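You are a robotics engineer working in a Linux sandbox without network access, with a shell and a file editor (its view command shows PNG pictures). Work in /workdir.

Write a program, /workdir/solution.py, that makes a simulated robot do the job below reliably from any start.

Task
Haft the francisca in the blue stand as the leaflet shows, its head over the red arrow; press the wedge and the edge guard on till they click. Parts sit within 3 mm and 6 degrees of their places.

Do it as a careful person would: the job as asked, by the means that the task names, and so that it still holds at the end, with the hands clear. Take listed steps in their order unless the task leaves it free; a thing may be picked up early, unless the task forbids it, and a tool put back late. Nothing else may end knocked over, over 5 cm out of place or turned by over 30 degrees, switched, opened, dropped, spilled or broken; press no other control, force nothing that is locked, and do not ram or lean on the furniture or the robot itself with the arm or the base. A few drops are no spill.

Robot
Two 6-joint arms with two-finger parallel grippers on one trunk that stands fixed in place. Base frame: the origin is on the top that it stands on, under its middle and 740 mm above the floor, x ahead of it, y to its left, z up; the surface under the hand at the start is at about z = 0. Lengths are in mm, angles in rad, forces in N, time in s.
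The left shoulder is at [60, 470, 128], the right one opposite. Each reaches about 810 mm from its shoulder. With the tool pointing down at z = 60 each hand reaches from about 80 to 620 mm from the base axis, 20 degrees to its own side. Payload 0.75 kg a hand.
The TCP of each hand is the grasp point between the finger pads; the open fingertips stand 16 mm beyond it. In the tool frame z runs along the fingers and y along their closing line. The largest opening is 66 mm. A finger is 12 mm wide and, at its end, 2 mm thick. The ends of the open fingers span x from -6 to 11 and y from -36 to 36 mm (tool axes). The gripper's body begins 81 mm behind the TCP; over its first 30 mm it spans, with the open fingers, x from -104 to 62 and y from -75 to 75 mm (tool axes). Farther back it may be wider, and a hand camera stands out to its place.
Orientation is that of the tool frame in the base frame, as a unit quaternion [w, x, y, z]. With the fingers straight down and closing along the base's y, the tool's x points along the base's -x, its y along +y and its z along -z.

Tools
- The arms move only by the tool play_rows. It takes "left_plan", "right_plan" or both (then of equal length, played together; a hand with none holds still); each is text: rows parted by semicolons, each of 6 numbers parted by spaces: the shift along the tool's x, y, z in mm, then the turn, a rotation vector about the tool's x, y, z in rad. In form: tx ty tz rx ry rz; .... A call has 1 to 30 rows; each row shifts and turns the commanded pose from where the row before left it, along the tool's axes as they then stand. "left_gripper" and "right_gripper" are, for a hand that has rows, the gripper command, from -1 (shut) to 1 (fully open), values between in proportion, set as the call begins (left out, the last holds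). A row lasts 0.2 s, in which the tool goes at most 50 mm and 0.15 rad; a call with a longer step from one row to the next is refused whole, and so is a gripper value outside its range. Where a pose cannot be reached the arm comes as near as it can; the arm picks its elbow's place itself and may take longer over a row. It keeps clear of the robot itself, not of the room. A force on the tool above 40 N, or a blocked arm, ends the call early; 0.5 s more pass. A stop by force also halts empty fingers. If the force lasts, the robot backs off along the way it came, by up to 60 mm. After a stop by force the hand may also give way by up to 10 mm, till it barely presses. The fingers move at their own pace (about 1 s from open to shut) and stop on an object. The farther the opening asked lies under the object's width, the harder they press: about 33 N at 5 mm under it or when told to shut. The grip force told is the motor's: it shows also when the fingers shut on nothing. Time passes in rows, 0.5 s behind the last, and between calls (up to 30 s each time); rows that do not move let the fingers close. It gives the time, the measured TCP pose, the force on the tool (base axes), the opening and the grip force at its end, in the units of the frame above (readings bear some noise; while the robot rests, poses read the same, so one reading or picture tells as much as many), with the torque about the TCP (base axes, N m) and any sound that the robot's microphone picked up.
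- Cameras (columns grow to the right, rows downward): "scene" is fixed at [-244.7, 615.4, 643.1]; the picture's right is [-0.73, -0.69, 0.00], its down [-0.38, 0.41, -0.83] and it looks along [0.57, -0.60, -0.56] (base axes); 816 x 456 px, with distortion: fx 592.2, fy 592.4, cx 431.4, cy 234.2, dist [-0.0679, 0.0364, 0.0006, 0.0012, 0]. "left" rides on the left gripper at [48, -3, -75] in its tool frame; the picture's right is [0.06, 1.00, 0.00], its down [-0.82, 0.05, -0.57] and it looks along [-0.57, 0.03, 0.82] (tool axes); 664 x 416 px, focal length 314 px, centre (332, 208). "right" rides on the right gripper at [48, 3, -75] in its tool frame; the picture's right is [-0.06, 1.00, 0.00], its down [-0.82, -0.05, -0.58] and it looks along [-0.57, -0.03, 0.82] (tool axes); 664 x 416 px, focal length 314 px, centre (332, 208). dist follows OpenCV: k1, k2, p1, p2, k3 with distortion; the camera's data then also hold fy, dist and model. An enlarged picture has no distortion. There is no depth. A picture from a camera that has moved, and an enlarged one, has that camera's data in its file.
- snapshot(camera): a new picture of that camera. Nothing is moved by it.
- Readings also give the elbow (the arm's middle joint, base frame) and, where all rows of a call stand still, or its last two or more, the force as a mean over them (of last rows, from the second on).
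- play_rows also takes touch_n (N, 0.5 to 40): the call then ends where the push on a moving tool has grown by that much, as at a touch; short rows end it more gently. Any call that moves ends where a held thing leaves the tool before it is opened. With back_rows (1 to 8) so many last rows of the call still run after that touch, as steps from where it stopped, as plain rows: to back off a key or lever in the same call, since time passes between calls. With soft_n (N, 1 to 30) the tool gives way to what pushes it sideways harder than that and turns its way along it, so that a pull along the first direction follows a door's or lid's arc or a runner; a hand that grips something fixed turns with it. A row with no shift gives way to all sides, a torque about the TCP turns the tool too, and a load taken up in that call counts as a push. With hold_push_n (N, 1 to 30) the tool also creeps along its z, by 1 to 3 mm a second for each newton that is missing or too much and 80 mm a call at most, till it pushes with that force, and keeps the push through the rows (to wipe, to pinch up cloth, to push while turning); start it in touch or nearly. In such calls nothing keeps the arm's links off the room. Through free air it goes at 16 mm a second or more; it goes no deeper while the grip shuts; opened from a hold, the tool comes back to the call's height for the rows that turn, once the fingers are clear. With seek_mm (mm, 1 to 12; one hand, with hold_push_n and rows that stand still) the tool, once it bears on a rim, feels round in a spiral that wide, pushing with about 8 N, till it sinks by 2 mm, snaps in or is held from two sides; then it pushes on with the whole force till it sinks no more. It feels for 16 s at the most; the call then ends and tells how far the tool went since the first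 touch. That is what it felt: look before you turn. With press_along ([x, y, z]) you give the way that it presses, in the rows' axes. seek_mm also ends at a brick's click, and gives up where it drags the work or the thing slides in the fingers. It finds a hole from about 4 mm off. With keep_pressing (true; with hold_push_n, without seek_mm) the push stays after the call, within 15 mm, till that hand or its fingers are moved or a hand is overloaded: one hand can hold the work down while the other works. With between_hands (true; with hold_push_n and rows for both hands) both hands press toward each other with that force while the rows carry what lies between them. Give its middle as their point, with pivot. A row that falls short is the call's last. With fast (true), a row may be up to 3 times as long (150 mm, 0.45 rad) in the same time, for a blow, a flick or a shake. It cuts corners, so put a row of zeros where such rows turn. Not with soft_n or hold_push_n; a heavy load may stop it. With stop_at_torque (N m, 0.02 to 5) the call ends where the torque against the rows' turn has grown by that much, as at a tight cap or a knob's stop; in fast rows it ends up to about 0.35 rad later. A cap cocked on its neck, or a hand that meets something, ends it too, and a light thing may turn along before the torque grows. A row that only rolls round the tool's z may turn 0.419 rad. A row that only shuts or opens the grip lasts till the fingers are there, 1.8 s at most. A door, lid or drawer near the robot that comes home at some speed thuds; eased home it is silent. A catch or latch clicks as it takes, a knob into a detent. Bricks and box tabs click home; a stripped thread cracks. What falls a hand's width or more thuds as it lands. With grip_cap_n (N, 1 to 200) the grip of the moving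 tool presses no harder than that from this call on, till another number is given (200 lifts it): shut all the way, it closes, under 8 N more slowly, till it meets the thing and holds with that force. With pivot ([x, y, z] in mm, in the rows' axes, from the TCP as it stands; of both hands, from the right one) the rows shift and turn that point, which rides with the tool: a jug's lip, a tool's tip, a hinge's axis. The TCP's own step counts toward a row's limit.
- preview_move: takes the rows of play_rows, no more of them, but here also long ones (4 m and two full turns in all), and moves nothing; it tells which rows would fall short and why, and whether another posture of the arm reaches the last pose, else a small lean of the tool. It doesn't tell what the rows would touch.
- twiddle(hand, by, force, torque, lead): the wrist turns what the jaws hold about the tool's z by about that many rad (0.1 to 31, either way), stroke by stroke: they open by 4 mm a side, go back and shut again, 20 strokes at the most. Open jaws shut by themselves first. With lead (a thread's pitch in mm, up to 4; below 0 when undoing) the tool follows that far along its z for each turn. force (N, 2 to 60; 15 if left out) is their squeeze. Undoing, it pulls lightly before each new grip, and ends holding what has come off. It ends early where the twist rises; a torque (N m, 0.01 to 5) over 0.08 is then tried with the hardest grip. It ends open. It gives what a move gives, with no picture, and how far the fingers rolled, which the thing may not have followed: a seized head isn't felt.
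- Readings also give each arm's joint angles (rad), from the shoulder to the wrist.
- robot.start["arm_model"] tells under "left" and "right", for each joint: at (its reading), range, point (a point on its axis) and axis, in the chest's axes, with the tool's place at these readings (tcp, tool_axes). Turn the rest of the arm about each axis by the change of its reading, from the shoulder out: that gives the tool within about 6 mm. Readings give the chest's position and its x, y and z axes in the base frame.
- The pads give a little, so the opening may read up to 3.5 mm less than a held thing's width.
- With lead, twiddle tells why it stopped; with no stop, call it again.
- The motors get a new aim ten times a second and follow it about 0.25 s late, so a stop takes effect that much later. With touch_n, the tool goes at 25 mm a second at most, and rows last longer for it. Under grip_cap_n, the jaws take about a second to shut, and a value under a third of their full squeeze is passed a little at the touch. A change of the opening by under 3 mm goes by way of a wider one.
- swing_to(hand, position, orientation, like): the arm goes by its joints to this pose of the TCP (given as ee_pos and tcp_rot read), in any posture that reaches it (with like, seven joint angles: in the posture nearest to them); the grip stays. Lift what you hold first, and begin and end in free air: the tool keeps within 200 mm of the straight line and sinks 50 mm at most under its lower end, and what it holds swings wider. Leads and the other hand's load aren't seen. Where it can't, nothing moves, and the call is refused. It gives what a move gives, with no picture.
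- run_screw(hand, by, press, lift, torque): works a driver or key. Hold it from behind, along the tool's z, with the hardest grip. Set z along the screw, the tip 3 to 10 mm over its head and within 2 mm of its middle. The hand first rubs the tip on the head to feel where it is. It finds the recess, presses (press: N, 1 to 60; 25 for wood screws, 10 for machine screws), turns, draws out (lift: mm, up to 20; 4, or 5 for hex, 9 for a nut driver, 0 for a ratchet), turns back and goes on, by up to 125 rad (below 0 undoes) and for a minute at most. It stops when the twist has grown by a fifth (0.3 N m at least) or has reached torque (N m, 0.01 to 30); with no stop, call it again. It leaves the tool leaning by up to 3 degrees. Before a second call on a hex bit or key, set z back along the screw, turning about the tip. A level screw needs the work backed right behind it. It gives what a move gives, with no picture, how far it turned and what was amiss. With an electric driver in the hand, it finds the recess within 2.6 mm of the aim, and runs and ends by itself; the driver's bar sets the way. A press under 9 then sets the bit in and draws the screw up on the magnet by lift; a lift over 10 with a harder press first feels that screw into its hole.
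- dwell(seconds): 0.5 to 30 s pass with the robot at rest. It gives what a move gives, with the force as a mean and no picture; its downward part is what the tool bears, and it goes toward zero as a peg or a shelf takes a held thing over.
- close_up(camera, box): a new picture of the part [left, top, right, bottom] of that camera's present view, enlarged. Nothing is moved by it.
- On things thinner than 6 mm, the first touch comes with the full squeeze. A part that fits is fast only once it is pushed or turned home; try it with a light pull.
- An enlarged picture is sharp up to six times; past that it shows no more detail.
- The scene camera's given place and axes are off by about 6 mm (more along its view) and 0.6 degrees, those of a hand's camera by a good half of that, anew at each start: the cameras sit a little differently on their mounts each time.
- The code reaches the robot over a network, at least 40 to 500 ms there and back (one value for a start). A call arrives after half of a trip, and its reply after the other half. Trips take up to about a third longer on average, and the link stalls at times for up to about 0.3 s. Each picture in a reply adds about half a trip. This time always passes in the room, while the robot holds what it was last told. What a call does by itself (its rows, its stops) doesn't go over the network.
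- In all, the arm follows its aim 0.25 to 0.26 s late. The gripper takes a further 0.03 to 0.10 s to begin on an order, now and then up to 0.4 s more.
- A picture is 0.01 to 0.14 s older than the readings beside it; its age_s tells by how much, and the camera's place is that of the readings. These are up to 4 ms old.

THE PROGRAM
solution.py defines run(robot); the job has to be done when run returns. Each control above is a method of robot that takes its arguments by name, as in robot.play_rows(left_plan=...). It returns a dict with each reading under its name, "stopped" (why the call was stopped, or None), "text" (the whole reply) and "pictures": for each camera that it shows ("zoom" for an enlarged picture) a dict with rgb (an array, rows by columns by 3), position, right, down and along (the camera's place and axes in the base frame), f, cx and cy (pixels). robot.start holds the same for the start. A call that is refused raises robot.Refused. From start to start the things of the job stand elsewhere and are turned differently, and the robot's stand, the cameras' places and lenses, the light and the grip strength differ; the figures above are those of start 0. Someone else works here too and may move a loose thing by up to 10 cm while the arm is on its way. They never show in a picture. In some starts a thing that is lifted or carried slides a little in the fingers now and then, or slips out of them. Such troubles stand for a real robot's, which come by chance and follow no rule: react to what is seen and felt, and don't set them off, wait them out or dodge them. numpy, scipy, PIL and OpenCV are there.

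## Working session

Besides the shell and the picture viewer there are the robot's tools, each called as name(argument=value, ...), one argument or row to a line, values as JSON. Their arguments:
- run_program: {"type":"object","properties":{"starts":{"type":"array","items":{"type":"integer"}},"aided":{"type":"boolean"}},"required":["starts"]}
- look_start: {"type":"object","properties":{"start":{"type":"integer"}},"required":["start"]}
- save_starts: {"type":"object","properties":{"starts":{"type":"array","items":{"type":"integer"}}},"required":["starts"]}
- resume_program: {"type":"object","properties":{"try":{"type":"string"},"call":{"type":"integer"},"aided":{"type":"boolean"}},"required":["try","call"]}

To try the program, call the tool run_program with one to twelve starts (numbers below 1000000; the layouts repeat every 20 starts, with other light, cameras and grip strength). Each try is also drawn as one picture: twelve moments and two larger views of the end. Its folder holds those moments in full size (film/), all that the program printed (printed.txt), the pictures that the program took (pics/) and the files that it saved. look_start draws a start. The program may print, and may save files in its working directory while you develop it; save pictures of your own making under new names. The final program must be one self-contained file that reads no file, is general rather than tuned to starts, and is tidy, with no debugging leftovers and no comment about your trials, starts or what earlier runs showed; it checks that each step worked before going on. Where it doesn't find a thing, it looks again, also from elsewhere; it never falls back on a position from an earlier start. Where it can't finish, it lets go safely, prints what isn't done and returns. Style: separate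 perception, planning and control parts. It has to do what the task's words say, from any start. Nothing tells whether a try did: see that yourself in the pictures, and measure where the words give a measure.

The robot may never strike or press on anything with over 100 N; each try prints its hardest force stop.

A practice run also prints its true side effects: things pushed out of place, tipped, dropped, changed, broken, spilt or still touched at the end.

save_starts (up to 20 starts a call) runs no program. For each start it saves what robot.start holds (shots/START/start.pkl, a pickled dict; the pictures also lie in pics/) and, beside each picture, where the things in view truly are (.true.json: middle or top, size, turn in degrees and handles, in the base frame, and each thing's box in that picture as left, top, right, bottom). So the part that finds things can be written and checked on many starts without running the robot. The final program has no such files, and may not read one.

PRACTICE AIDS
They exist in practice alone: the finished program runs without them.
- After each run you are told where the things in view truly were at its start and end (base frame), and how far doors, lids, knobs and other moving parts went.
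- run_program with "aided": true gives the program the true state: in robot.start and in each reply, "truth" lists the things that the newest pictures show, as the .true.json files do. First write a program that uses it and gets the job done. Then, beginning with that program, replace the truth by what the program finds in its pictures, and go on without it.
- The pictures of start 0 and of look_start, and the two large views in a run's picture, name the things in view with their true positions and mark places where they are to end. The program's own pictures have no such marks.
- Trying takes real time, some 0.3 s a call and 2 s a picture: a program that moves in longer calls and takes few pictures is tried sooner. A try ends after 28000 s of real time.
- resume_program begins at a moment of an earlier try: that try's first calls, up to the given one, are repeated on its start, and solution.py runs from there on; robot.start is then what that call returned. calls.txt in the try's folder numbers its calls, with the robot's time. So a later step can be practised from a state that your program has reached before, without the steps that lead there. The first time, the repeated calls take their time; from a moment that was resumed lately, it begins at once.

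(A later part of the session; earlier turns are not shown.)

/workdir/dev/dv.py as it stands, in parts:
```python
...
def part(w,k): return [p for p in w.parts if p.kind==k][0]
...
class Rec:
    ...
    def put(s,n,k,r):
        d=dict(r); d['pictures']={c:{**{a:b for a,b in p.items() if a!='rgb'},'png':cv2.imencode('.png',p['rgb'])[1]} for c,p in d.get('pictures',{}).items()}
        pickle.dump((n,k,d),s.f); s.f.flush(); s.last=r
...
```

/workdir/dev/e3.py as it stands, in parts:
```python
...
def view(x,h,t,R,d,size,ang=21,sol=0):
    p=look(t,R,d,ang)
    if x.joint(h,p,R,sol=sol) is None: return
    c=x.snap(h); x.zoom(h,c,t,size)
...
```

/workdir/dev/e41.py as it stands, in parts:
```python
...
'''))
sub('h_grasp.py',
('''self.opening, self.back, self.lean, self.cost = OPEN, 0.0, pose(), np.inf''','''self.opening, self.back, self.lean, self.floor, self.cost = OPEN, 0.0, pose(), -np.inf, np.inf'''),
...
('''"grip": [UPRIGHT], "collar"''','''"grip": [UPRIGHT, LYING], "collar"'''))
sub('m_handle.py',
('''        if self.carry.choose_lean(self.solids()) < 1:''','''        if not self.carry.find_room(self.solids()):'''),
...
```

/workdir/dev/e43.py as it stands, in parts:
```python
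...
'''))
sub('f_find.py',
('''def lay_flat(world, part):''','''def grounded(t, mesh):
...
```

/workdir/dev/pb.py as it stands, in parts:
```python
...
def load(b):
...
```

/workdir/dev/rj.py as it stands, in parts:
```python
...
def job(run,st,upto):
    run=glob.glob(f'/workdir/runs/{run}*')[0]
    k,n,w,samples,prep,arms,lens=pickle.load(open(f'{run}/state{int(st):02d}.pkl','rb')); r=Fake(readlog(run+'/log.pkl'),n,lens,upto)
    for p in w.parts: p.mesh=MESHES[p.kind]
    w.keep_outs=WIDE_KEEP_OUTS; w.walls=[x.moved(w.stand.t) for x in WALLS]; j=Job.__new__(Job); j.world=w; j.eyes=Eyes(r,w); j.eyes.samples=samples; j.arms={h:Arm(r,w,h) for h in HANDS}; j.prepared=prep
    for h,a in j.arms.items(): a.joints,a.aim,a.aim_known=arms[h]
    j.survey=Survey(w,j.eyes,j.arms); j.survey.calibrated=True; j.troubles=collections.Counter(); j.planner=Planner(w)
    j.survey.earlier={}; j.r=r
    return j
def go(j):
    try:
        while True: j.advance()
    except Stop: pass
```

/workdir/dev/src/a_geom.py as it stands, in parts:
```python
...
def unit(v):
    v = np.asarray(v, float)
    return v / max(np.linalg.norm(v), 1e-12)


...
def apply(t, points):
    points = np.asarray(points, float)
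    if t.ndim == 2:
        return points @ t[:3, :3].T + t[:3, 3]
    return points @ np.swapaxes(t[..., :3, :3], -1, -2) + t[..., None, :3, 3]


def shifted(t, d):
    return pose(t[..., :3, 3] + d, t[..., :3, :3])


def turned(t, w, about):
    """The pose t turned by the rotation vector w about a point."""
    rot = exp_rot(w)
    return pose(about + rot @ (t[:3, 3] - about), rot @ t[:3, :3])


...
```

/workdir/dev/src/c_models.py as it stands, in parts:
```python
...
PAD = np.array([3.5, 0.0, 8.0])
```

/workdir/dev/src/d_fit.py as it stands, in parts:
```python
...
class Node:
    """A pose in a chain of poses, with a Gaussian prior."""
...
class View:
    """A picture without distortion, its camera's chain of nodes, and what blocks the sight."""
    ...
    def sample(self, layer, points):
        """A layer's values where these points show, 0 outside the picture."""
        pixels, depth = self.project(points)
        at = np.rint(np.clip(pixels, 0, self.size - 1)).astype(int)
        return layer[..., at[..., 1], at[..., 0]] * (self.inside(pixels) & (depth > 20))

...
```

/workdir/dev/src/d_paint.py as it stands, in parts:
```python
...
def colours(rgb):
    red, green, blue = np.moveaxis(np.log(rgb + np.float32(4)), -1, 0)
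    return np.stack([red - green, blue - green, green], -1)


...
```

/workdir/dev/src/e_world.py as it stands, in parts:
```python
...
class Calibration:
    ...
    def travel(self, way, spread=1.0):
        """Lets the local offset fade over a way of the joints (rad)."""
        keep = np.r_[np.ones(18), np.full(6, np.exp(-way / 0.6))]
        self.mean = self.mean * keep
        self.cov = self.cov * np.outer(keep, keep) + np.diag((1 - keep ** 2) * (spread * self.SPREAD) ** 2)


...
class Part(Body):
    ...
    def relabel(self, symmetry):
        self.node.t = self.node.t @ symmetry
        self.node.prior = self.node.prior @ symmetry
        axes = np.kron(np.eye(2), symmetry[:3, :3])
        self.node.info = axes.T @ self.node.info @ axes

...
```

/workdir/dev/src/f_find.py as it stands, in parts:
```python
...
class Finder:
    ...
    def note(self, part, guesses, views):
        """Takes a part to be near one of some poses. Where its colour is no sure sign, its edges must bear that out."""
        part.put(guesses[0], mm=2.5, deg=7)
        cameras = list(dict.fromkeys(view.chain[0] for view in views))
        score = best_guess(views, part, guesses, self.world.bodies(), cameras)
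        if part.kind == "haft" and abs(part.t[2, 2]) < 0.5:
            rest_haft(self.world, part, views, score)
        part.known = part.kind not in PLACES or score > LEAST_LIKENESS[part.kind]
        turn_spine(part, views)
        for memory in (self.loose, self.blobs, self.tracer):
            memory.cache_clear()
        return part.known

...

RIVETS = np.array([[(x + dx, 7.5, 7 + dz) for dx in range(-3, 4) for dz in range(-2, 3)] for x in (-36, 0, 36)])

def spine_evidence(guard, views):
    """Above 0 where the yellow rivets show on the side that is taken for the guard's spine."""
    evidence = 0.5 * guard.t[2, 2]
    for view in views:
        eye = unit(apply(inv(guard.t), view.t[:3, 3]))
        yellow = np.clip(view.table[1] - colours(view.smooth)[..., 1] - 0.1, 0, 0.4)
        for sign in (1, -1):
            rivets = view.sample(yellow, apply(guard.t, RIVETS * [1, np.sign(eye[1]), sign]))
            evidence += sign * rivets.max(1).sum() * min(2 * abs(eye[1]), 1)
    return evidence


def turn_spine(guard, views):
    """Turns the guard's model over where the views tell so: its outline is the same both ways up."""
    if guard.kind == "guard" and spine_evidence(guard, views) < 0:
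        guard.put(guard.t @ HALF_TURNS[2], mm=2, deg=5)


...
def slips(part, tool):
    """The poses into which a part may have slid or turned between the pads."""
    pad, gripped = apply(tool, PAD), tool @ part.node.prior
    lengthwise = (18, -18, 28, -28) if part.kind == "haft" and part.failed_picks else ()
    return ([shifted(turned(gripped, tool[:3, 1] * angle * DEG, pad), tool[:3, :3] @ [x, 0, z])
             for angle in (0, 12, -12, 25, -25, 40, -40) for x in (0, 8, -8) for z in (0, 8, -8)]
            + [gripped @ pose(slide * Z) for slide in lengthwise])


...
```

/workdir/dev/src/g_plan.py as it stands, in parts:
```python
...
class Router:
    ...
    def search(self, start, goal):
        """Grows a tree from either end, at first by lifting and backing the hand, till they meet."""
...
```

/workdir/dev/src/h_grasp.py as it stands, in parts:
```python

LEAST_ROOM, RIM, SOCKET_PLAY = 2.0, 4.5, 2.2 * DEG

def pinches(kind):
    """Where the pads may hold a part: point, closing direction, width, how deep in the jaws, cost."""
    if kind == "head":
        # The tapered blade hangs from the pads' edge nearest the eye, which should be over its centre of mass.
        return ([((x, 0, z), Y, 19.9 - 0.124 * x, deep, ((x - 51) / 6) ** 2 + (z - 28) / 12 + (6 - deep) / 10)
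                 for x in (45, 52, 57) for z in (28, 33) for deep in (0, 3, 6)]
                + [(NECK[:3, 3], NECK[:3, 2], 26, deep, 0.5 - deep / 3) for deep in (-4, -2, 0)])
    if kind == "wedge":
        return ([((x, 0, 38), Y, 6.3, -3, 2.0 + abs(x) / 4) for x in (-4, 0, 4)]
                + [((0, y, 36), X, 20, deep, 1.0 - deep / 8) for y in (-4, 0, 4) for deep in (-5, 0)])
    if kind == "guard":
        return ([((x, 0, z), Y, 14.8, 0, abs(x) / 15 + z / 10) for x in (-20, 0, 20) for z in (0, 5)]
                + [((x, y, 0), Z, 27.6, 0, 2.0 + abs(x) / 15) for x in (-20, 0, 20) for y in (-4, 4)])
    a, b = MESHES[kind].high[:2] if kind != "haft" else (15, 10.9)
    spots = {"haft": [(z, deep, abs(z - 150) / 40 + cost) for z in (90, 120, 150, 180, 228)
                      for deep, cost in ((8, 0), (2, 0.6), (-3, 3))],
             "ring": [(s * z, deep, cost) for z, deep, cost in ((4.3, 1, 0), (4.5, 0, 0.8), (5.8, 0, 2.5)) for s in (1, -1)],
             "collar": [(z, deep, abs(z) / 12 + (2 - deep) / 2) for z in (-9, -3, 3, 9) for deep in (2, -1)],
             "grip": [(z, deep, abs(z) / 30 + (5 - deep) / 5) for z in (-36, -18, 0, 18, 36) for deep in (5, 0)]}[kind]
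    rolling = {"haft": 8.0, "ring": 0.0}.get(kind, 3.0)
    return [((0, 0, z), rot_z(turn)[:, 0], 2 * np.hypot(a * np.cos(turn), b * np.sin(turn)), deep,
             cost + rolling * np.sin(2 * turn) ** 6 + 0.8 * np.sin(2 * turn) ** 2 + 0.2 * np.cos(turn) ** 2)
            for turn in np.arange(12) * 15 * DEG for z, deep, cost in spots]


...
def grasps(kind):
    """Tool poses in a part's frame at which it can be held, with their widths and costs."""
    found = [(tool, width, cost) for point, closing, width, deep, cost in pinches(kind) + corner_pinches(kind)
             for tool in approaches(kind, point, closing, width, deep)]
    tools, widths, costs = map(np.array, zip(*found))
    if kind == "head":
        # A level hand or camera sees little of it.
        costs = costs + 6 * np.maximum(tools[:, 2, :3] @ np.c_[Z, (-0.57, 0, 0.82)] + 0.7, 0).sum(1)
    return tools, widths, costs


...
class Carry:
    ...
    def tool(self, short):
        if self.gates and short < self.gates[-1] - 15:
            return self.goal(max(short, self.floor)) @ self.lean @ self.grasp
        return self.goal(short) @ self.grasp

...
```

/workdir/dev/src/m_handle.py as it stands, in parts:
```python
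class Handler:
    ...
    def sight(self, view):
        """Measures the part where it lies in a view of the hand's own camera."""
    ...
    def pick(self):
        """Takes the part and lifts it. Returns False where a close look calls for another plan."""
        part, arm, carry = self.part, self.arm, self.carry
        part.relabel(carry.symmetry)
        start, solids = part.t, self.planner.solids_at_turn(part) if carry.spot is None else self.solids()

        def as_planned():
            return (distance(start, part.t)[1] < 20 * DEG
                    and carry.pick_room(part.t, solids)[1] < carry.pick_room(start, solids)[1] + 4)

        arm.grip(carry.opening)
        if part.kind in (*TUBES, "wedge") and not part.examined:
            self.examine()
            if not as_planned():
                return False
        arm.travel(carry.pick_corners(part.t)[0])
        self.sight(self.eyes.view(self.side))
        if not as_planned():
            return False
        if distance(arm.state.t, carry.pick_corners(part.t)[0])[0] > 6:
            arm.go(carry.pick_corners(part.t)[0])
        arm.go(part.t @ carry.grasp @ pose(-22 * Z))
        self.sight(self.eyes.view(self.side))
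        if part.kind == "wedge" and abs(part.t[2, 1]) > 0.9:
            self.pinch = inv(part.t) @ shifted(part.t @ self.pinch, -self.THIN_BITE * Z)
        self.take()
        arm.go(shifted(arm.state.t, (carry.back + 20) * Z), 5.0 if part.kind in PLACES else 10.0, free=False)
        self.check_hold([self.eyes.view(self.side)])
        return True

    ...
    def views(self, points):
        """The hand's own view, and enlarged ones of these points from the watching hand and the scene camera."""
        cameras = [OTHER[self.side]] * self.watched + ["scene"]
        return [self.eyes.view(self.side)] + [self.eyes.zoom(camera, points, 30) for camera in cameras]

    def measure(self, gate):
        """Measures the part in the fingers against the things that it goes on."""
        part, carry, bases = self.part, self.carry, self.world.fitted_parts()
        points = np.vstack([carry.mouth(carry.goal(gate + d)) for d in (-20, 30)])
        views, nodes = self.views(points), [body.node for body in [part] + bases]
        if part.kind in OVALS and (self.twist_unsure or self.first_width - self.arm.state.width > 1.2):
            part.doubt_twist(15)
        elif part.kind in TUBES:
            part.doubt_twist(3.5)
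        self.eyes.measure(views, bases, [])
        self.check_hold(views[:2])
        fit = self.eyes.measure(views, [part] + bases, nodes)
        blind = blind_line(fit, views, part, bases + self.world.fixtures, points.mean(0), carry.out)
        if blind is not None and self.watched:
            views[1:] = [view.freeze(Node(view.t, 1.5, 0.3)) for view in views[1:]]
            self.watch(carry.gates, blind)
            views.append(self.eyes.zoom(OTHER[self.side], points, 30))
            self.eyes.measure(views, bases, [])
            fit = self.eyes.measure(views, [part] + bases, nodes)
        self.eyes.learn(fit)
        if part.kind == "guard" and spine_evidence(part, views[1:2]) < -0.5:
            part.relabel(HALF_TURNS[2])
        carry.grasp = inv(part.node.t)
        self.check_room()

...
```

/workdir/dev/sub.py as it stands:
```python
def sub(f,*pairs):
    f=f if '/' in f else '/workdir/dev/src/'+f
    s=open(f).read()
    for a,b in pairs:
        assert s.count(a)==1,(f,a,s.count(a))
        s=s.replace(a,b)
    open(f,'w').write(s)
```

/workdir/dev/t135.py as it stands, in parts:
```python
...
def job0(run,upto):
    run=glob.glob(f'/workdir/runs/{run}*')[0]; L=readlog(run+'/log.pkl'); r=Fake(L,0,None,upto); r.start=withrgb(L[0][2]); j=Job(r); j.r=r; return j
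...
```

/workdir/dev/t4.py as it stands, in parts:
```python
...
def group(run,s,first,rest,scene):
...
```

View /workdir/pics/a.png

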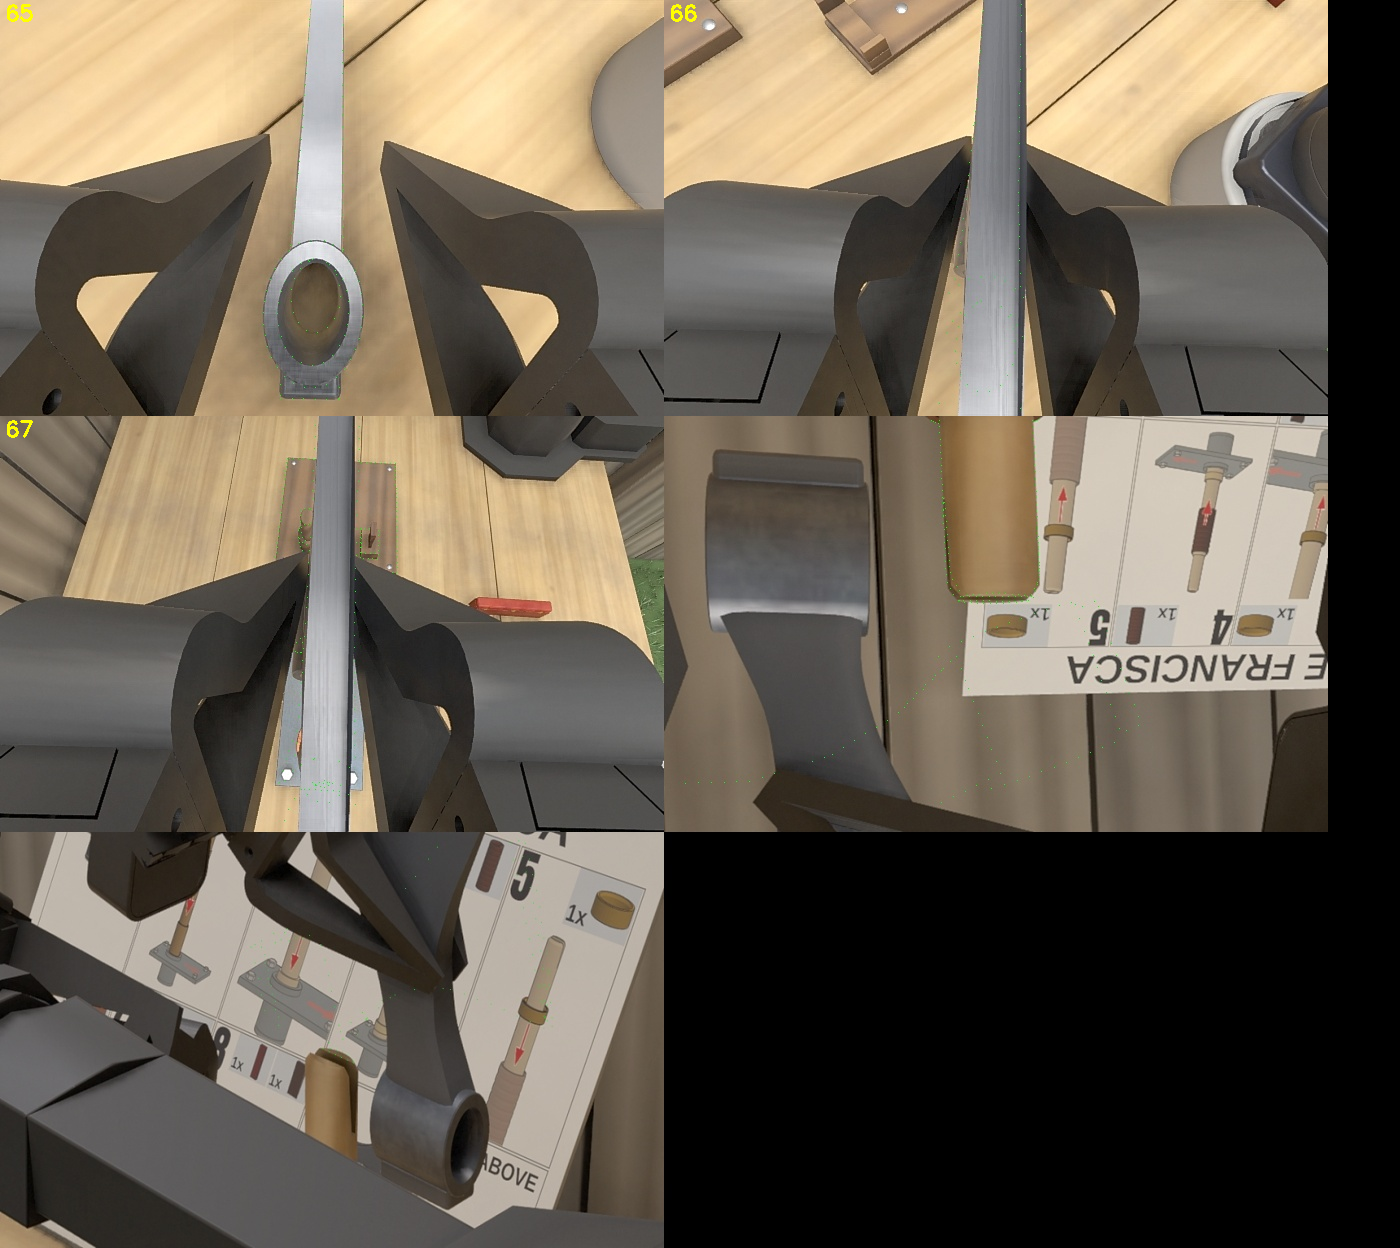

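```bash
cd /workdir/dev; cat t126.py; python t126.py | grep -E "^0(5[2-9]|6)" | cut -c1-150 | awk '{print}' | sort -k3,5 | head -90; grep -n "^PAD\|PAD =" src/*.py
```

```text
"""head swivel at the lift against grip force"""
from dv import *
import re
for run in sorted(glob.glob('/workdir/runs/0[45]*')):
    if not os.path.exists(run+'/dev.txt'): continue
    T=open(run+'/dev.txt').read(); m=re.search(r'CARRY head (\w+) cost (\S+) spot None w (\d+).*grasp (\[.*\]) call (\d+)',T)
    if not m: continue
    rest=T[m.end():]; rest=rest[:rest.find('CARRY')]; tk=re.search(r'take (\[.*\]) width (\S+)',rest); h=re.findall(r'hold \d* \S+ \[(.*?)\]',rest)
    if not tk: continue
    n=int(m.group(5)); f=[]
    for i,l in enumerate(readlog(run+'/log.pkl')[n:n+16]) if 'STATE 1 ' in T and os.path.exists(run+'/log.pkl') else []:
        d=l[2]
        if d and 'right_grasp_force' in d: f.append(d[m.group(1)+'_grasp_force'])
    print(run[14:],m.group(1)[0],m.group(4),'take',tk.group(1),'w',tk.group(2),'F',max(f,default=0),'swivels',[float(x.split()[4]) for x in h][:4])
052_start247 r [40.9  0.  30.6] take [-0.  -0.1  0.4  0.2 -0.1 -0.1] w 14.2 F 33.5 swivels [-1.0, -0.7, 0.3, -0.4]
052_start248 r [40.9  0.  30.6] take [-0.1  0.8 -0.6  0.1 -0.2 -0. ] w 14.5 F 33.4 swivels [-1.0, -0.4, 0.1, 0.1]
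052_start250 r [40.9  0.  30.6] take [-0.5  0.4  0.   0.  -0.1  0.1] w 14.9 F 24.5 swivels [-1.2, -0.3, -0.3, -0.7]
056_start276 r [40.9  0.  30.6] take [-0.8 -0.5  0.4  0.1 -0.1 -0.6] w 14.7 F 33.6 swivels [-0.7, -1.0, -0.5, -0.1]
052_start240 r [48.   0.  28.5] take [-0.2 -0.4  0.4  0.1  0.1 -0. ] w 14.9 F 22.2 swivels [-1.2, 0.1, 0.1, -0.1]
052_start243 r [48.   0.  28.5] take [-0.1 -0.3  0.7 -0.2 -0.1  0.1] w 14.8 F 33.3 swivels [-1.3, 1.2, -0.0, -0.3]
052_start244 r [48.   0.  28.5] take [-0.8  0.4  0.2 -0.1 -0.1  0.4] w 14.8 F 33.4 swivels [-2.4, 2.0, -0.0, -0.1]
052_start246 r [48.   0.  28.5] take [ 0.8 -0.5 -0.1  0.1  0.   0.1] w 15.3 F 29.8 swivels [-1.7, 1.7, -0.1, -0.2]
052_start249 r [48.   0.  28.5] take [ 0.3 -0.4  0.7  0.2 -0.1 -0.1] w 15.1 F 26.1 swivels [-0.9, 1.1, -0.1, -0.2]
055_start252 r [48.   0.  28.5] take [ 1.   0.6  0.4 -0.2  0.1 -0.2] w 14.9 F 32.5 swivels [-2.5, 2.2, 1.5, -0.1]
055_start253 r [48.   0.  28.5] take [ 0.2 -0.5  1.1  0.1 -0.2 -0.3] w 14.8 F 30.5 swivels [-0.5, 1.0, -0.9, -0.2]
055_start258 r [48.   0.  32.6] take [ 0.5  0.3  0.1 -0.2  0.  -0. ] w 15.2 F 27.5 swivels [-0.1, 0.2, 0.5, 0.8]
056_start274 r [48.   0.  32.6] take [-0.9 -0.6  1.4  0.2  0.2 -0. ] w 15.0 F 22.3 swivels [1.2, -0.5, -0.0, 0.0]
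056_start275 r [48.   0.  32.6] take [ 0.2  0.4  0.3 -0.   0.2 -0.5] w 15.2 F 24.2 swivels [58.5, 20.4, 2.5]
057_start267 r [48.9  0.  30.6] take [-0.2  0.1  0.7 -0.2  0.1  0.2] w 14.3 F 33.4 swivels [-1.8, -0.4, -0.1, 0.3]
057_start270 r [48.9  0.  30.6] take [ 0.2  1.3  0.5 -0.2  0.1  0.3] w 13.9 F 33.3 swivels [-2.4, -0.6, -0.2, -0.2]
058_start287 r [48.9  0.  30.6] take [ 0.4  0.4  0.3  0.1  0.4 -0.3] w 14.3 F 26.8 swivels [-2.0, -0.0, -0.1, -0.6]
058_start296 r [48.9  0.  30.6] take [-0.1  0.6  0.5  0.2 -0.2  0.4] w 14.2 F 33.5 swivels [-1.5, -0.8, -0.2, -0.4]
055_start242 r [52.1  0.  36.2] take [-0.6  0.2 -3.   0.2 -0.  -1.1] w 14.8 F 32.7 swivels [-1.5, -1.1, -0.6, -0.0]
055_start259 r [52.1  0.  36.2] take [-3.1  0.3 -3.7  0.1 -0.1  0.6] w 14.3 F 32.9 swivels [0.7, -0.7, -0.4, -0.3]
056_start262 r [52.1  0.  36.2] take [ 2.6  1.2 -0.6 -0.2  0.4 -0.1] w 14.6 F 32.7 swivels [0.6, -0.1, -0.1, -0.1]
056_start271 r [52.1  0.  36.2] take [-1.   1.  -5.5  0.1  0.1 -0. ] w 14.4 F 33.0 swivels [0.6, -0.8, 0.1, 0.7]
056_start279 r [52.1  0.  36.2] take [-0.7  1.  -4.5 -0.2  0.6  0.1] w 14.8 F 33.3 swivels [0.7, -1.4, -0.2, -0.8]
052_start251 r [54.   0.  27.6] take [ 4.5  2.  -2.4 -0.5  0.4 -0.3] w 14.9 F 33.4 swivels [-0.9, 2.2]
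055_start241 r [54.   0.  27.6] take [ 0.1 -0.3  0.4 -0.1 -0.   0.1] w 14.5 F 26.4 swivels [-0.7, -0.1, -0.3, -0.2]
055_start245 r [54.   0.  27.6] take [-0.3 -0.1  0.5  0.3  0.  -0.2] w 14.6 F 33.3 swivels [-0.6, -0.3, -0.1, -0.1]
056_start257 r [54.   0.  27.6] take [ 0.5  1.  -1.  -0.3  0.1  0.1] w 14.6 F 33.6 swivels [-0.6, -0.3, 0.1, -0.2]
056_start261 r [54.   0.  27.6] take [ 0.7  0.7 -0.8 -0.  -0.2 -0. ] w 14.4 F 32.8 swivels [1.5, -1.4, -0.2, -0.2]
057_start263 r [56.   0.  27.6] take [ 0.1 -0.9 -0.1 -0.1 -0.2 -0.4] w 14.4 F 25.3 swivels [3.8, -5.3, 0.3, -0.1]
057_start264 r [56.   0.  27.6] take [ 0.4 -0.7  0.1  0.2  0.   0.3] w 14.4 F 20.7 swivels []
057_start275 r [56.   0.  27.6] take [ 3.6  0.  -0.2  0.1  0.5  0.1] w 15.0 F 24.9 swivels [-1.5, -0.5, 0.7, 0.8]
057_start260 r [56.   0.  28.5] take [ 0.1 -0.1 -0.5 -0.1 -0.2  0. ] w 14.2 F 33.6 swivels [-2.5, 1.1, -0.3, -0.7]
058_start284 r [56.   0.  28.5] take [-0.3  0.3  0.2  0.2  0.1 -0.1] w 14.1 F 33.2 swivels [-1.6, -0.9, -0.3, -0.1]
058_start278 r [57.5  0.  30.7] take [ 0.3 -0.2  0.1 -0.2  0.1 -0.2] w 14.5 F 22.7 swivels [-1.1, -1.4, -0.2, 0.1]
058_start281 r [59.5  0.  37.5] take [-1.   0.2 -0.5 -0.2  0.1  0.2] w 14.3 F 28.2 swivels [-0.7, 0.0, 0.2, -0.1]
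058_start295 r [59.5  0.  37.5] take [ 0.7  0.3  0.   0.1 -0.  -0.3] w 14.1 F 29.4 swivels [0.4, 0.3, -0.6, -0.4]
057_start299 r [65.1  0.  36.2] take [-0.4 -1.4  1.2  0.4  0.1  0.2] w 13.2 F 32.8 swivels []
src/c_models.py:184:PAD = np.array([3.5, 0.0, 8.0])
```

```bash
cd /workdir/dev; sed -i 's#runs/0\[45\]\*#runs/0[6-9]*#' t126.py; python t126.py | cut -c1-150 | sed 's/take \[[^]]*\]//' | sort -k3,5; cat > t140.py <<'E'
"""head grasps: where the pads touch the blade nearest the eye"""
from dv import *
tools,w,c=grasps('head')
import matplotlib.path as mp
print([l for l in open('/workdir/dev/src/c_models.py').read().split('\n') if 'BLADE' in l or 'NECK' in l])
for g in ([40.9,30.6],[48,28.5],[48,32.6],[48.9,30.6],[52.1,36.2],[54,27.6],[56,27.6],[56,28.5],[57.5,30.7],[59.5,37.5],[65.1,36.2],[48.1,26.9]):
    for i in np.nonzero(np.linalg.norm(tools[:,[0,2],3]-g,axis=1)<0.12)[0]:
        t=tools[i]; print(g,'z',t[:3,2].round(2),'x',t[:3,0].round(2),'w',round(w[i],1),'cost',round(c[i],2),'pad',apply(t,PAD).round(1),'tip',apply(t,[2.5,0,16]).round(1))
E
sed -i '/matplotlib/d' t140.py; python t140.py; sed -n '/^def head_mesh/,/^def [a-z]/p' src/c_models.py; grep -n "FINGER" src/c_models.py | head
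```

```text
061_start310 r [48.9  0.  30.6]  w 14.0 F 24.2 swivels [-1.1, -0.8, -0.0, -0.2]
062_start327 r [48.9  0.  30.6]  w 14.2 F 33.0 swivels [-1.8, -0.7, -0.1, -0.3]
062_start336 r [48.9  0.  30.6]  w 13.9 F 31.3 swivels [-4.8, -0.9, -0.1, -0.5]
061_start312 r [56.   0.  28.5]  w 14.4 F 33.2 swivels [-0.6, 0.0, 0.5, 0.7]
061_start313 r [56.   0.  28.5]  w 14.2 F 25.2 swivels [-2.2, 1.0, -0.4, -0.0]
062_start324 r [56.   0.  28.5]  w 14.3 F 33.5 swivels [-1.6, 1.0, 1.1, 0.7]
062_start344 r [56.   0.  28.5]  w 14.6 F 33.4 swivels [-2.2, 1.2, -0.1, -0.1]
061_start314 r [57.5  0.  30.7]  w 14.3 F 30.5 swivels [-0.7, -0.3, -0.1, 0.1]
062_start338 r [57.5  0.  30.7]  w 14.3 F 31.5 swivels [-1.3, 0.5, -0.2, -0.7]
061_start317 r [59.5  0.  37.5]  w 14.0 F 33.5 swivels [-0.6, -0.3, 0.1, -0.1]
061_start322 r [59.5  0.  37.5]  w 14.3 F 32.8 swivels [-0.1, -0.3, -0.4, -0.3]
062_start341 r [59.5  0.  37.5]  w 14.1 F 33.5 swivels [-0.4, -0.7, -0.3, 12.5]
061_start311 r [65.1  0.  36.2]  w 12.8 F 33.7 swivels [-0.9, -1.4, 6.5, -4.3]
061_start319 r [65.1  0.  36.2]  w 13.2 F 33.0 swivels [1.5, -1.7, 0.3, -0.4]
062_start339 r [65.1  0.  36.2]  w 13.4 F 33.1 swivels [0.9, -1.2, -0.4, -0.2]
['NECK = pose((37, 0, 24.3), rot_y(-15 * DEG))', '    "head": [Solid(-23, 19.7, -13.7, 13.7, 0, 37.6, 12), Solid(-20, 21, -7, 7, -14.3, 14.3, place=NECK),']
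[48, 28.5] z [ 0.37  0.   -0.93] x [0.93 0.   0.37] w 13.5 cost 0.03 pad [54.2  0.  22.4] tip [56.3  0.  14.6]
[48, 32.6] z [ 0.57  0.   -0.82] x [0.82 0.   0.57] w 13.5 cost 0.44 pad [55.4  0.  28.1] tip [59.2  0.  21. ]
[48.9, 30.6] z [-0.17  0.   -0.98] x [ 0.98  0.   -0.17] w 13.5 cost 0.03 pad [51.   0.  22.1] tip [48.6  0.  14.4]
[56, 28.5] z [-0.37  0.   -0.93] x [-0.93  0.    0.37] w 13.5 cost 0.03 pad [49.8  0.  22.4] tip [47.7  0.  14.6]
[57.5, 30.7] z [-0.48  0.   -0.87] x [-0.87  0.    0.48] w 13.5 cost 0.33 pad [50.5  0.  25.4] tip [47.5  0.  17.9]
[59.5, 37.5] z [-0.57  0.   -0.82] x [-0.82  0.    0.57] w 13.5 cost 1.04 pad [52.  0. 33.] tip [48.2  0.  25.9]
[65.1, 36.2] z [-0.71  0.   -0.71] x [-0.71  0.    0.71] w 12.8 cost 2.02 pad [57.  0. 33.] tip [52.1  0.  26.6]
[48.1, 26.9] z [ 0.71  0.   -0.71] x [0.71 0.   0.71] w 13.5 cost 0.03 pad [56.2  0.  23.8] tip [61.2  0.  17.4]
def head_mesh():
    sections = []
    for x, low, high in ((17, 2.9, 34.5), (36, 11.4, 36.3), (55, 15.3, 43.5), (75, 14.3, 55.4),
                         (96, 6.8, 69.8), (116.5, -2.2, 80.2)):
        xs = np.array([116.5, 120.1, 121.4, 120.1, 116.5]) if x > 100 else np.full(5, x)
        zs, half = np.linspace(low, high, 5), 7.9 - 0.062 * (xs - 17)
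        sections.append(np.vstack([np.c_[xs, -half, zs], np.c_[xs, half, zs][::-1]]))
    eye = turned_shell([(19.7, 13.7, 0), (19.7, 13.7, 37.6), (14, 9.8, 37.6), (14, 9.8, 0)], STEEL, True)
    return Mesh(eye, box(-23, -17, -7.9, 7.9, 1.8, 36, STEEL), loft(sections, STEEL))


def tube_mesh(a, b, inner_a, inner_b, length, paint, slack=0.2):
80:FINGER_TIPS = [finger_mesh(s, [(-1, 8.8, 0, 1.3, 16), (-16, 19.3, 3.4, 21.7, -34)]) for s in (1, -1)]
81:FINGER_ROOTS = [finger_mesh(s, [(-16, 20, 2.5, 21, -30), (-22, 29, 2.5, 24, -41), (-26, 32, 2.5, 26, -49),
178:FINGER_RAIL = Solid(-21, 25, -40, 40, -81, -71)
```

```bash
cd /workdir/dev; cat > e44.py <<'E'
from sub import sub
sub('h_grasp.py',
('''        # The tapered blade hangs from the pads' edge nearest the eye, which should be over its centre of mass.
        return ([((x, 0, z), Y, 19.9 - 0.124 * x, deep, ((x - 51) / 6) ** 2 + (z - 28) / 12 + (6 - deep) / 10)
                 for x in (45, 52, 57) for z in (28, 33) for deep in (0, 3, 6)]
''','''        return ([((x, 0, z), Y, 14, deep, (z - 28) / 12 + (6 - deep) / 10)
                 for x in (39, 45, 52, 57) for z in (28, 33) for deep in (0, 3, 6)]
'''),
('''        # A level hand or camera sees little of it.
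        costs = costs + 6 * np.maximum(tools[:, 2, :3] @ np.c_[Z, (-0.57, 0, 0.82)] + 0.7, 0).sum(1)
''','''        # A level hand or camera sees little of it, and the blade swivels unless the finger tips are where it balances.
        costs = costs + 6 * np.maximum(tools[:, 2, :3] @ np.c_[Z, (-0.57, 0, 0.82)] + 0.7, 0).sum(1)
        lever = np.abs(tools[:, 0] @ [2.5, 0, 16, 1] - HEAD_BALANCE) * (widths < 20)
        costs += np.where(lever < 9, (lever / 4.6) ** 2, np.inf)
'''),
('LEAST_ROOM, RIM, SOCKET_PLAY = 2.0, 4.5, 2.2 * DEG','LEAST_ROOM, RIM, HEAD_BALANCE, SOCKET_PLAY = 2.0, 4.5, 47.5, 2.2 * DEG'))
sub('f_find.py',
('for dz in range(-2, 3)] for x','for dz in range(-2, 7)] for x'),
('''def turn_spine(guard, views):
    """Turns the guard's model over where the views tell so: its outline is the same both ways up."""
    if guard.kind == "guard" and spine_evidence(guard, views) < 0:
        guard.put(guard.t @ HALF_TURNS[2], mm=2, deg=5)
''','''def turn_spine(guard, views, doubt=0.5):
    """Turns the guard's model over where the views tell so: its outline is the same both ways up."""
    if guard.kind == "guard" and spine_evidence(guard, views) < -doubt:
        guard.relabel(HALF_TURNS[2])
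'''),
('        turn_spine(part, views)\n','        turn_spine(part, views, 0.0)\n'),
('''    return ([shifted(turned(gripped, tool[:3, 1] * angle * DEG, pad), tool[:3, :3] @ [x, 0, z])
             for angle in (0, 12, -12, 25, -25, 40, -40) for''','''    hanging = (60, -60, 80, -80) if part.kind == "head" and part.failed_picks else ()
    return ([shifted(turned(gripped, tool[:3, 1] * angle * DEG, pad), tool[:3, :3] @ [x, 0, z])
             for angle in (0, 12, -12, 25, -25, 40, -40, *hanging) for'''))
sub('m_handle.py',
('''        if part.kind == "guard" and spine_evidence(part, views[1:2]) < -0.5:
            part.relabel(HALF_TURNS[2])
''','''        turn_spine(part, views[1:2])
'''),
('''        self.sight(self.eyes.view(self.side))
        if not as_planned():
''','''        view = self.eyes.view(self.side)
        self.sight(view)
        turn_spine(part, [view])
        if not as_planned():
'''))
E
python e44.py; cat > t141.py <<'E'
"""spine evidence in logged guard carries"""
from rj import *
import re
se=lib.spine_evidence
def s2(g,v):
    x=se(g,v); out.append(round(float(x),2)); return 1.0
lib.spine_evidence=s2
for run in sys.argv[1:]:
    T=open(glob.glob(f'/workdir/runs/{run}*')[0]+'/dev.txt').read()
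    for m in list(re.finditer(r'STATE (\d+) call (\d+)\n(?:  travel.*\n)*CARRY guard.*spot (\S+)',T))[:2]:
        out=[]
        try: go(job(run,m.group(1),int(m.group(2))+(24 if m.group(3)=='None' else 8)))
        except Exception as e: out.append(repr(e))
        print(run,m.group(1),m.group(3),out,flush=True)
E
(timeout 400 python t141.py 062_start339 062_start324 062_start327 062_start336 062_start338 062_start344 061_start310 2>&1 | grep -v diverged) & (timeout 400 python t141.py 061_start311 061_start312 061_start313 061_start314 061_start317 061_start319 061_start322  2>&1 | grep -v diverged); wait
```

```text
061_start311 10 None [0.5, 1.04]
061_start312 9 None [0.51, 0.79]
061_start313 9 None [0.51, 0.77, 0.77]
061_start314 8 None [0.51, 0.79]
061_start317 8 None [0.5, 0.77]
061_start319 12 None [-0.01, 0.82]
061_start322 16 None [0.5, 0.59, 0.5]
062_start339 2 [ [0.0]
062_start339 11 None [-0.11, -1.19]
062_start324 9 None [0.5]
062_start327 10 None [0.5, 0.78]
Trouble: the guard is not where it was thought to be
062_start336 3 [ []
062_start336 12 None [0.51, 0.74]
062_start338 10 None [0.53, 0.71]
062_start344 8 None [0.48, 0.78]
061_start310 8 None [0.51, 0.5]
061_start310 9 None [0.5, 0.74]
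```

```bash
cd /workdir/dev; sed -n '/^def colours/,/^def /p' src/d_paint.py src/d_fit.py; sed -n '/^class View/,/^class [A-Z]/p' src/d_fit.py | head -75
```

```text
def colours(rgb):
    red, green, blue = np.moveaxis(np.log(rgb + np.float32(4)), -1, 0)
    return np.stack([red - green, blue - green, green], -1)


def paint_chances(rgb, table):
class View:
    """A picture without distortion, its camera's chain of nodes, and what blocks the sight."""

    def __init__(self, picture, chain, blockers=()):
        rgb = picture["rgb"]
        self.f, self.centre = float(picture["f"]), np.array([picture["cx"], picture["cy"]], float) - 0.5
        if "dist" in picture:
            k = np.array([[self.f, 0, self.centre[0]], [0, picture["fy"], self.centre[1]], [0, 0, 1]])
            new = k.copy()
            new[1, 1] = self.f
            rgb = cv2.undistort(rgb, k, np.array(picture["dist"], float), None, new)
        self.rgb, self.size = rgb, np.array(rgb.shape[1::-1])
        self.smooth = cv2.GaussianBlur(rgb.astype(np.float32), (0, 0), 0.8)
        self.chain, self.blockers, self.table = list(chain), list(blockers), None

    @property
    def t(self):
        return chain_pose(self.chain)

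    def paints(self):
        return paint_chances(self.smooth, self.table).astype(np.float16)

    def sample(self, layer, points):
        """A layer's values where these points show, 0 outside the picture."""
        pixels, depth = self.project(points)
        at = np.rint(np.clip(pixels, 0, self.size - 1)).astype(int)
        return layer[..., at[..., 1], at[..., 0]] * (self.inside(pixels) & (depth > 20))

    def freeze(self, node):
        """Keeps the view usable after the robot has moved on, with its camera at this node."""
        self.chain, self.blockers = [node], [Body(body.mesh, Node(body.t)) for body in self.blockers]
        return self

    def pixels(self, local):
        return local[..., :2] / np.maximum(local[..., 2:], 1.0) * self.f + self.centre

    def project(self, points):
        local = apply(inv(self.t), points)
        return self.pixels(local), local[..., 2]

    def rays(self, pixels):
        local = (np.asarray(pixels, float) - self.centre) / self.f
        return np.concatenate([local, np.ones_like(local[..., :1])], -1) @ self.t[:3, :3].T

    def on_level(self, pixels, z):
        d, origin = self.rays(pixels), self.t[:3, 3]
        return origin + d * ((z - origin[2]) / np.minimum(d[..., 2], -1e-3))[..., None]

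    def inside(self, pixels, border=0):
        return ((pixels >= border) & (pixels <= self.size - 1 - border)).all(-1)

    def may_show(self, body):
        pixel, depth = self.project(apply(body.t, body.mesh.middle))
        if depth < body.mesh.radius * 1.2:
            return depth > -body.mesh.radius
        return bool(self.inside(pixel, -1.5 * self.f * body.mesh.radius / (depth - body.mesh.radius)))

    def facing(self, body):
        """A body's points in the camera's axes, and which of its triangles face the camera."""
        rel = inv(self.t) @ body.t
        return apply(rel, body.mesh.v), body.mesh.normal @ inv(rel)[:3, 3] > body.mesh.offset

    def triangles(self, bodies):
        found = [np.zeros((0, 3, 3))]
        for body in bodies:
            if self.may_show(body):
                local, front = self.facing(body)
                found.append(local[body.mesh.f[front]])
        return np.vstack(found)

    def shows(self, points, bodies=(), border=4):
        local = apply(inv(self.t), points)
        seen = (local[:, 2] > 20) & (points[:, 2] > UNDER_TABLE) & self.inside(self.pixels(local), border)
        seen[seen] = ~hidden(local[seen], self.triangles([*bodies, *self.blockers]))
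```

```bash
cd /workdir/dev; cat > e45.py <<'E'
from sub import sub
sub('f_find.py',
('''        eye = unit(apply(inv(guard.t), view.t[:3, 3]))
        yellow = np.clip(view.table[1] - colours(view.smooth)[..., 1] - 0.1, 0, 0.4)
        for sign in (1, -1):
            rivets = view.sample(yellow, apply(guard.t, RIVETS * [1, np.sign(eye[1]), sign]))
            evidence += sign * rivets.max(1).sum() * min(2 * abs(eye[1]), 1)
''','''        eye = apply(inv(guard.t), view.t[:3, 3])
        size = int(9 * view.f / np.linalg.norm(eye)) + 2
        specks = cv2.morphologyEx(colours(view.smooth)[..., 1], cv2.MORPH_BLACKHAT, np.ones((size, size), np.uint8))
        for sign in (1, -1):
            rivets = view.sample(np.minimum(specks, 0.6), apply(guard.t, RIVETS * [1, np.sign(eye[1]), sign]))
            evidence += sign * rivets.max(1).sum() * np.clip(2.5 * abs(unit(eye)[1]) - 0.25, 0, 1)
'''))
E
python e45.py; sed -i 's/return 1.0$/return x/' t141.py
(timeout 400 python t141.py 062_start339 062_start324 062_start327 062_start336 062_start338 062_start344 061_start310 2>&1 | grep -v diverged) & (timeout 400 python t141.py 061_start311 061_start312 061_start313 061_start314 061_start317 061_start319 061_start322  2>&1 | grep -v diverged); wait; cat t135.py; grep -l "guard \[.* 7\.[0-9]\] E" ../runs/0[56]*/dev.txt
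```

```text
061_start311 10 None [0.5, 1.32]
061_start312 9 None [0.5, 0.71]
061_start313 9 None [0.5, 0.72, 0.72]
061_start314 8 None [0.5, 0.81]
061_start317 8 None [0.5, 0.8]
061_start319 12 None [-0.0, 1.07]
061_start322 16 None [0.5, 0.73, 0.63]
062_start339 2 [ [-0.28]
Trouble: the guard does not lie in the fingers as it should
062_start339 11 None [-0.01, -1.3]
062_start324 9 None [0.49]
062_start327 10 None [0.5, 0.72]
Trouble: the guard is not where it was thought to be
062_start336 3 [ []
062_start336 12 None [0.5, 0.62]
062_start338 10 None [0.5, 0.83]
062_start344 8 None [0.49, 0.79]
061_start310 8 None [0.49, 0.5]
061_start310 9 None [0.5, 0.61]
"""replays a run from its very start"""
from rj import *
def job0(run,upto):
    run=glob.glob(f'/workdir/runs/{run}*')[0]; L=readlog(run+'/log.pkl'); r=Fake(L,0,None,upto); r.start=withrgb(L[0][2]); j=Job(r); j.r=r; return j
if __name__=='__main__':
    j=job0(sys.argv[1],int(sys.argv[2])); ims=[]; lh=Eyes.locate_hand; fs=lib.find_leaflet
    def f(e,s,v):
        ims.append(overlay(v,e.world.fixtures,e.world.fixtures,count=300)); return lh(e,s,v)
    def g(w,vs):
        x=fs(w,vs); print('stand',P(w.stand.t),np.arctan2(w.stand.t[1,0],w.stand.t[0,0])/DEG,'cam',G(w.scene.prior,w.scene.t)); ims.append(cv2.resize(overlay(without(vs[-1],w.trunk),w.fixtures+[Body(TRUNK_FOOT)],w.fixtures,count=300),(664*2,416*2-90))); return x
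    Eyes.locate_hand=f; lib.find_leaflet=g
    try: go(j)
    except Trouble as e: print(e)
    cv2.imwrite('/workdir/pics/a.png',np.vstack([ims[0],np.hstack(ims[1:3])])[:,:,::-1])
../runs/055_start259/dev.txt
../runs/056_start279/dev.txt
../runs/057_start299/dev.txt
../runs/058_start239/dev.txt
../runs/061_start319/dev.txt
../runs/062_start339/dev.txt
```

```bash
cd /workdir/dev; cat > t142.py <<'E'
"""collects guard views for the rivet test"""
from t135 import *
import re,copy
se=lib.spine_evidence; D=[]
def s2(g,vs):
    D.append((run,g.t.copy(),[(v.rgb,v.f,v.centre,v.t.copy(),v.table) for v in vs])); return 1.0
lib.spine_evidence=s2
for run in sys.argv[2:]:
    T=open(glob.glob(f'/workdir/runs/{run}*')[0]+'/dev.txt').read()
    if sys.argv[1]=='a':
        try: go(job0(run,int(re.search(r'stand \[.*call (\d+)',T).group(1))))
        except Exception as e: print(repr(e))
    for m in list(re.finditer(r'STATE (\d+) call (\d+)\n(?:  travel.*\n)*CARRY guard.*spot (\S+)',T))[:2]:
        try: go(job(run,m.group(1),int(m.group(2))+(24 if m.group(3)=='None' else 8)))
        except Exception as e: print(repr(e))
pickle.dump(D,open('/tmp/riv_%s.pkl'%sys.argv[1],'wb'))
E
(timeout 500 python t142.py a 062_start339 061_start319 058_start239 062_start336 2>&1 | grep -v diverged) & (timeout 400 python t142.py b 061_start311 061_start312 061_start313 061_start314 061_start317 061_start322 062_start327 062_start338 061_start310 2>&1 | grep -v diverged); wait
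cat > t143.py <<'E'
from dv import *
ims=[]
for run,t,vs in pickle.load(open('/tmp/riv_a.pkl','rb'))+pickle.load(open('/tmp/riv_b.pkl','rb')):
    for rgb,f,c,vt,tab in vs:
        v=View(dict(rgb=rgb,f=f,cx=c[0]+.5,cy=c[1]+.5),[Node(vt)]); eye=apply(inv(t),vt[:3,3])
        if abs(unit(eye)[1])<0.15: continue
        g=np.array([[(x,7.5*np.sign(eye[1]),z) for x in np.arange(-55,55,.33)] for z in np.arange(20,-20,-.33)])
        im=np.moveaxis(v.sample(np.moveaxis(v.smooth,2,0),apply(t,g)),0,2).astype(np.uint8).copy()
        if im.max()==0: continue
        cv2.putText(im,'%d %s'%(len(ims),run[-3:]),(2,14),0,.5,(255,255,0),1); ims.append(im)
while len(ims)%4: ims.append(0*ims[0])
cv2.imwrite('/workdir/pics/a.png',np.vstack([np.hstack(ims[i:i+4]) for i in range(0,len(ims),4)])[:,:,::-1])
E
python t143.py
```

```text
Trouble: the guard is not where it was thought to be
```

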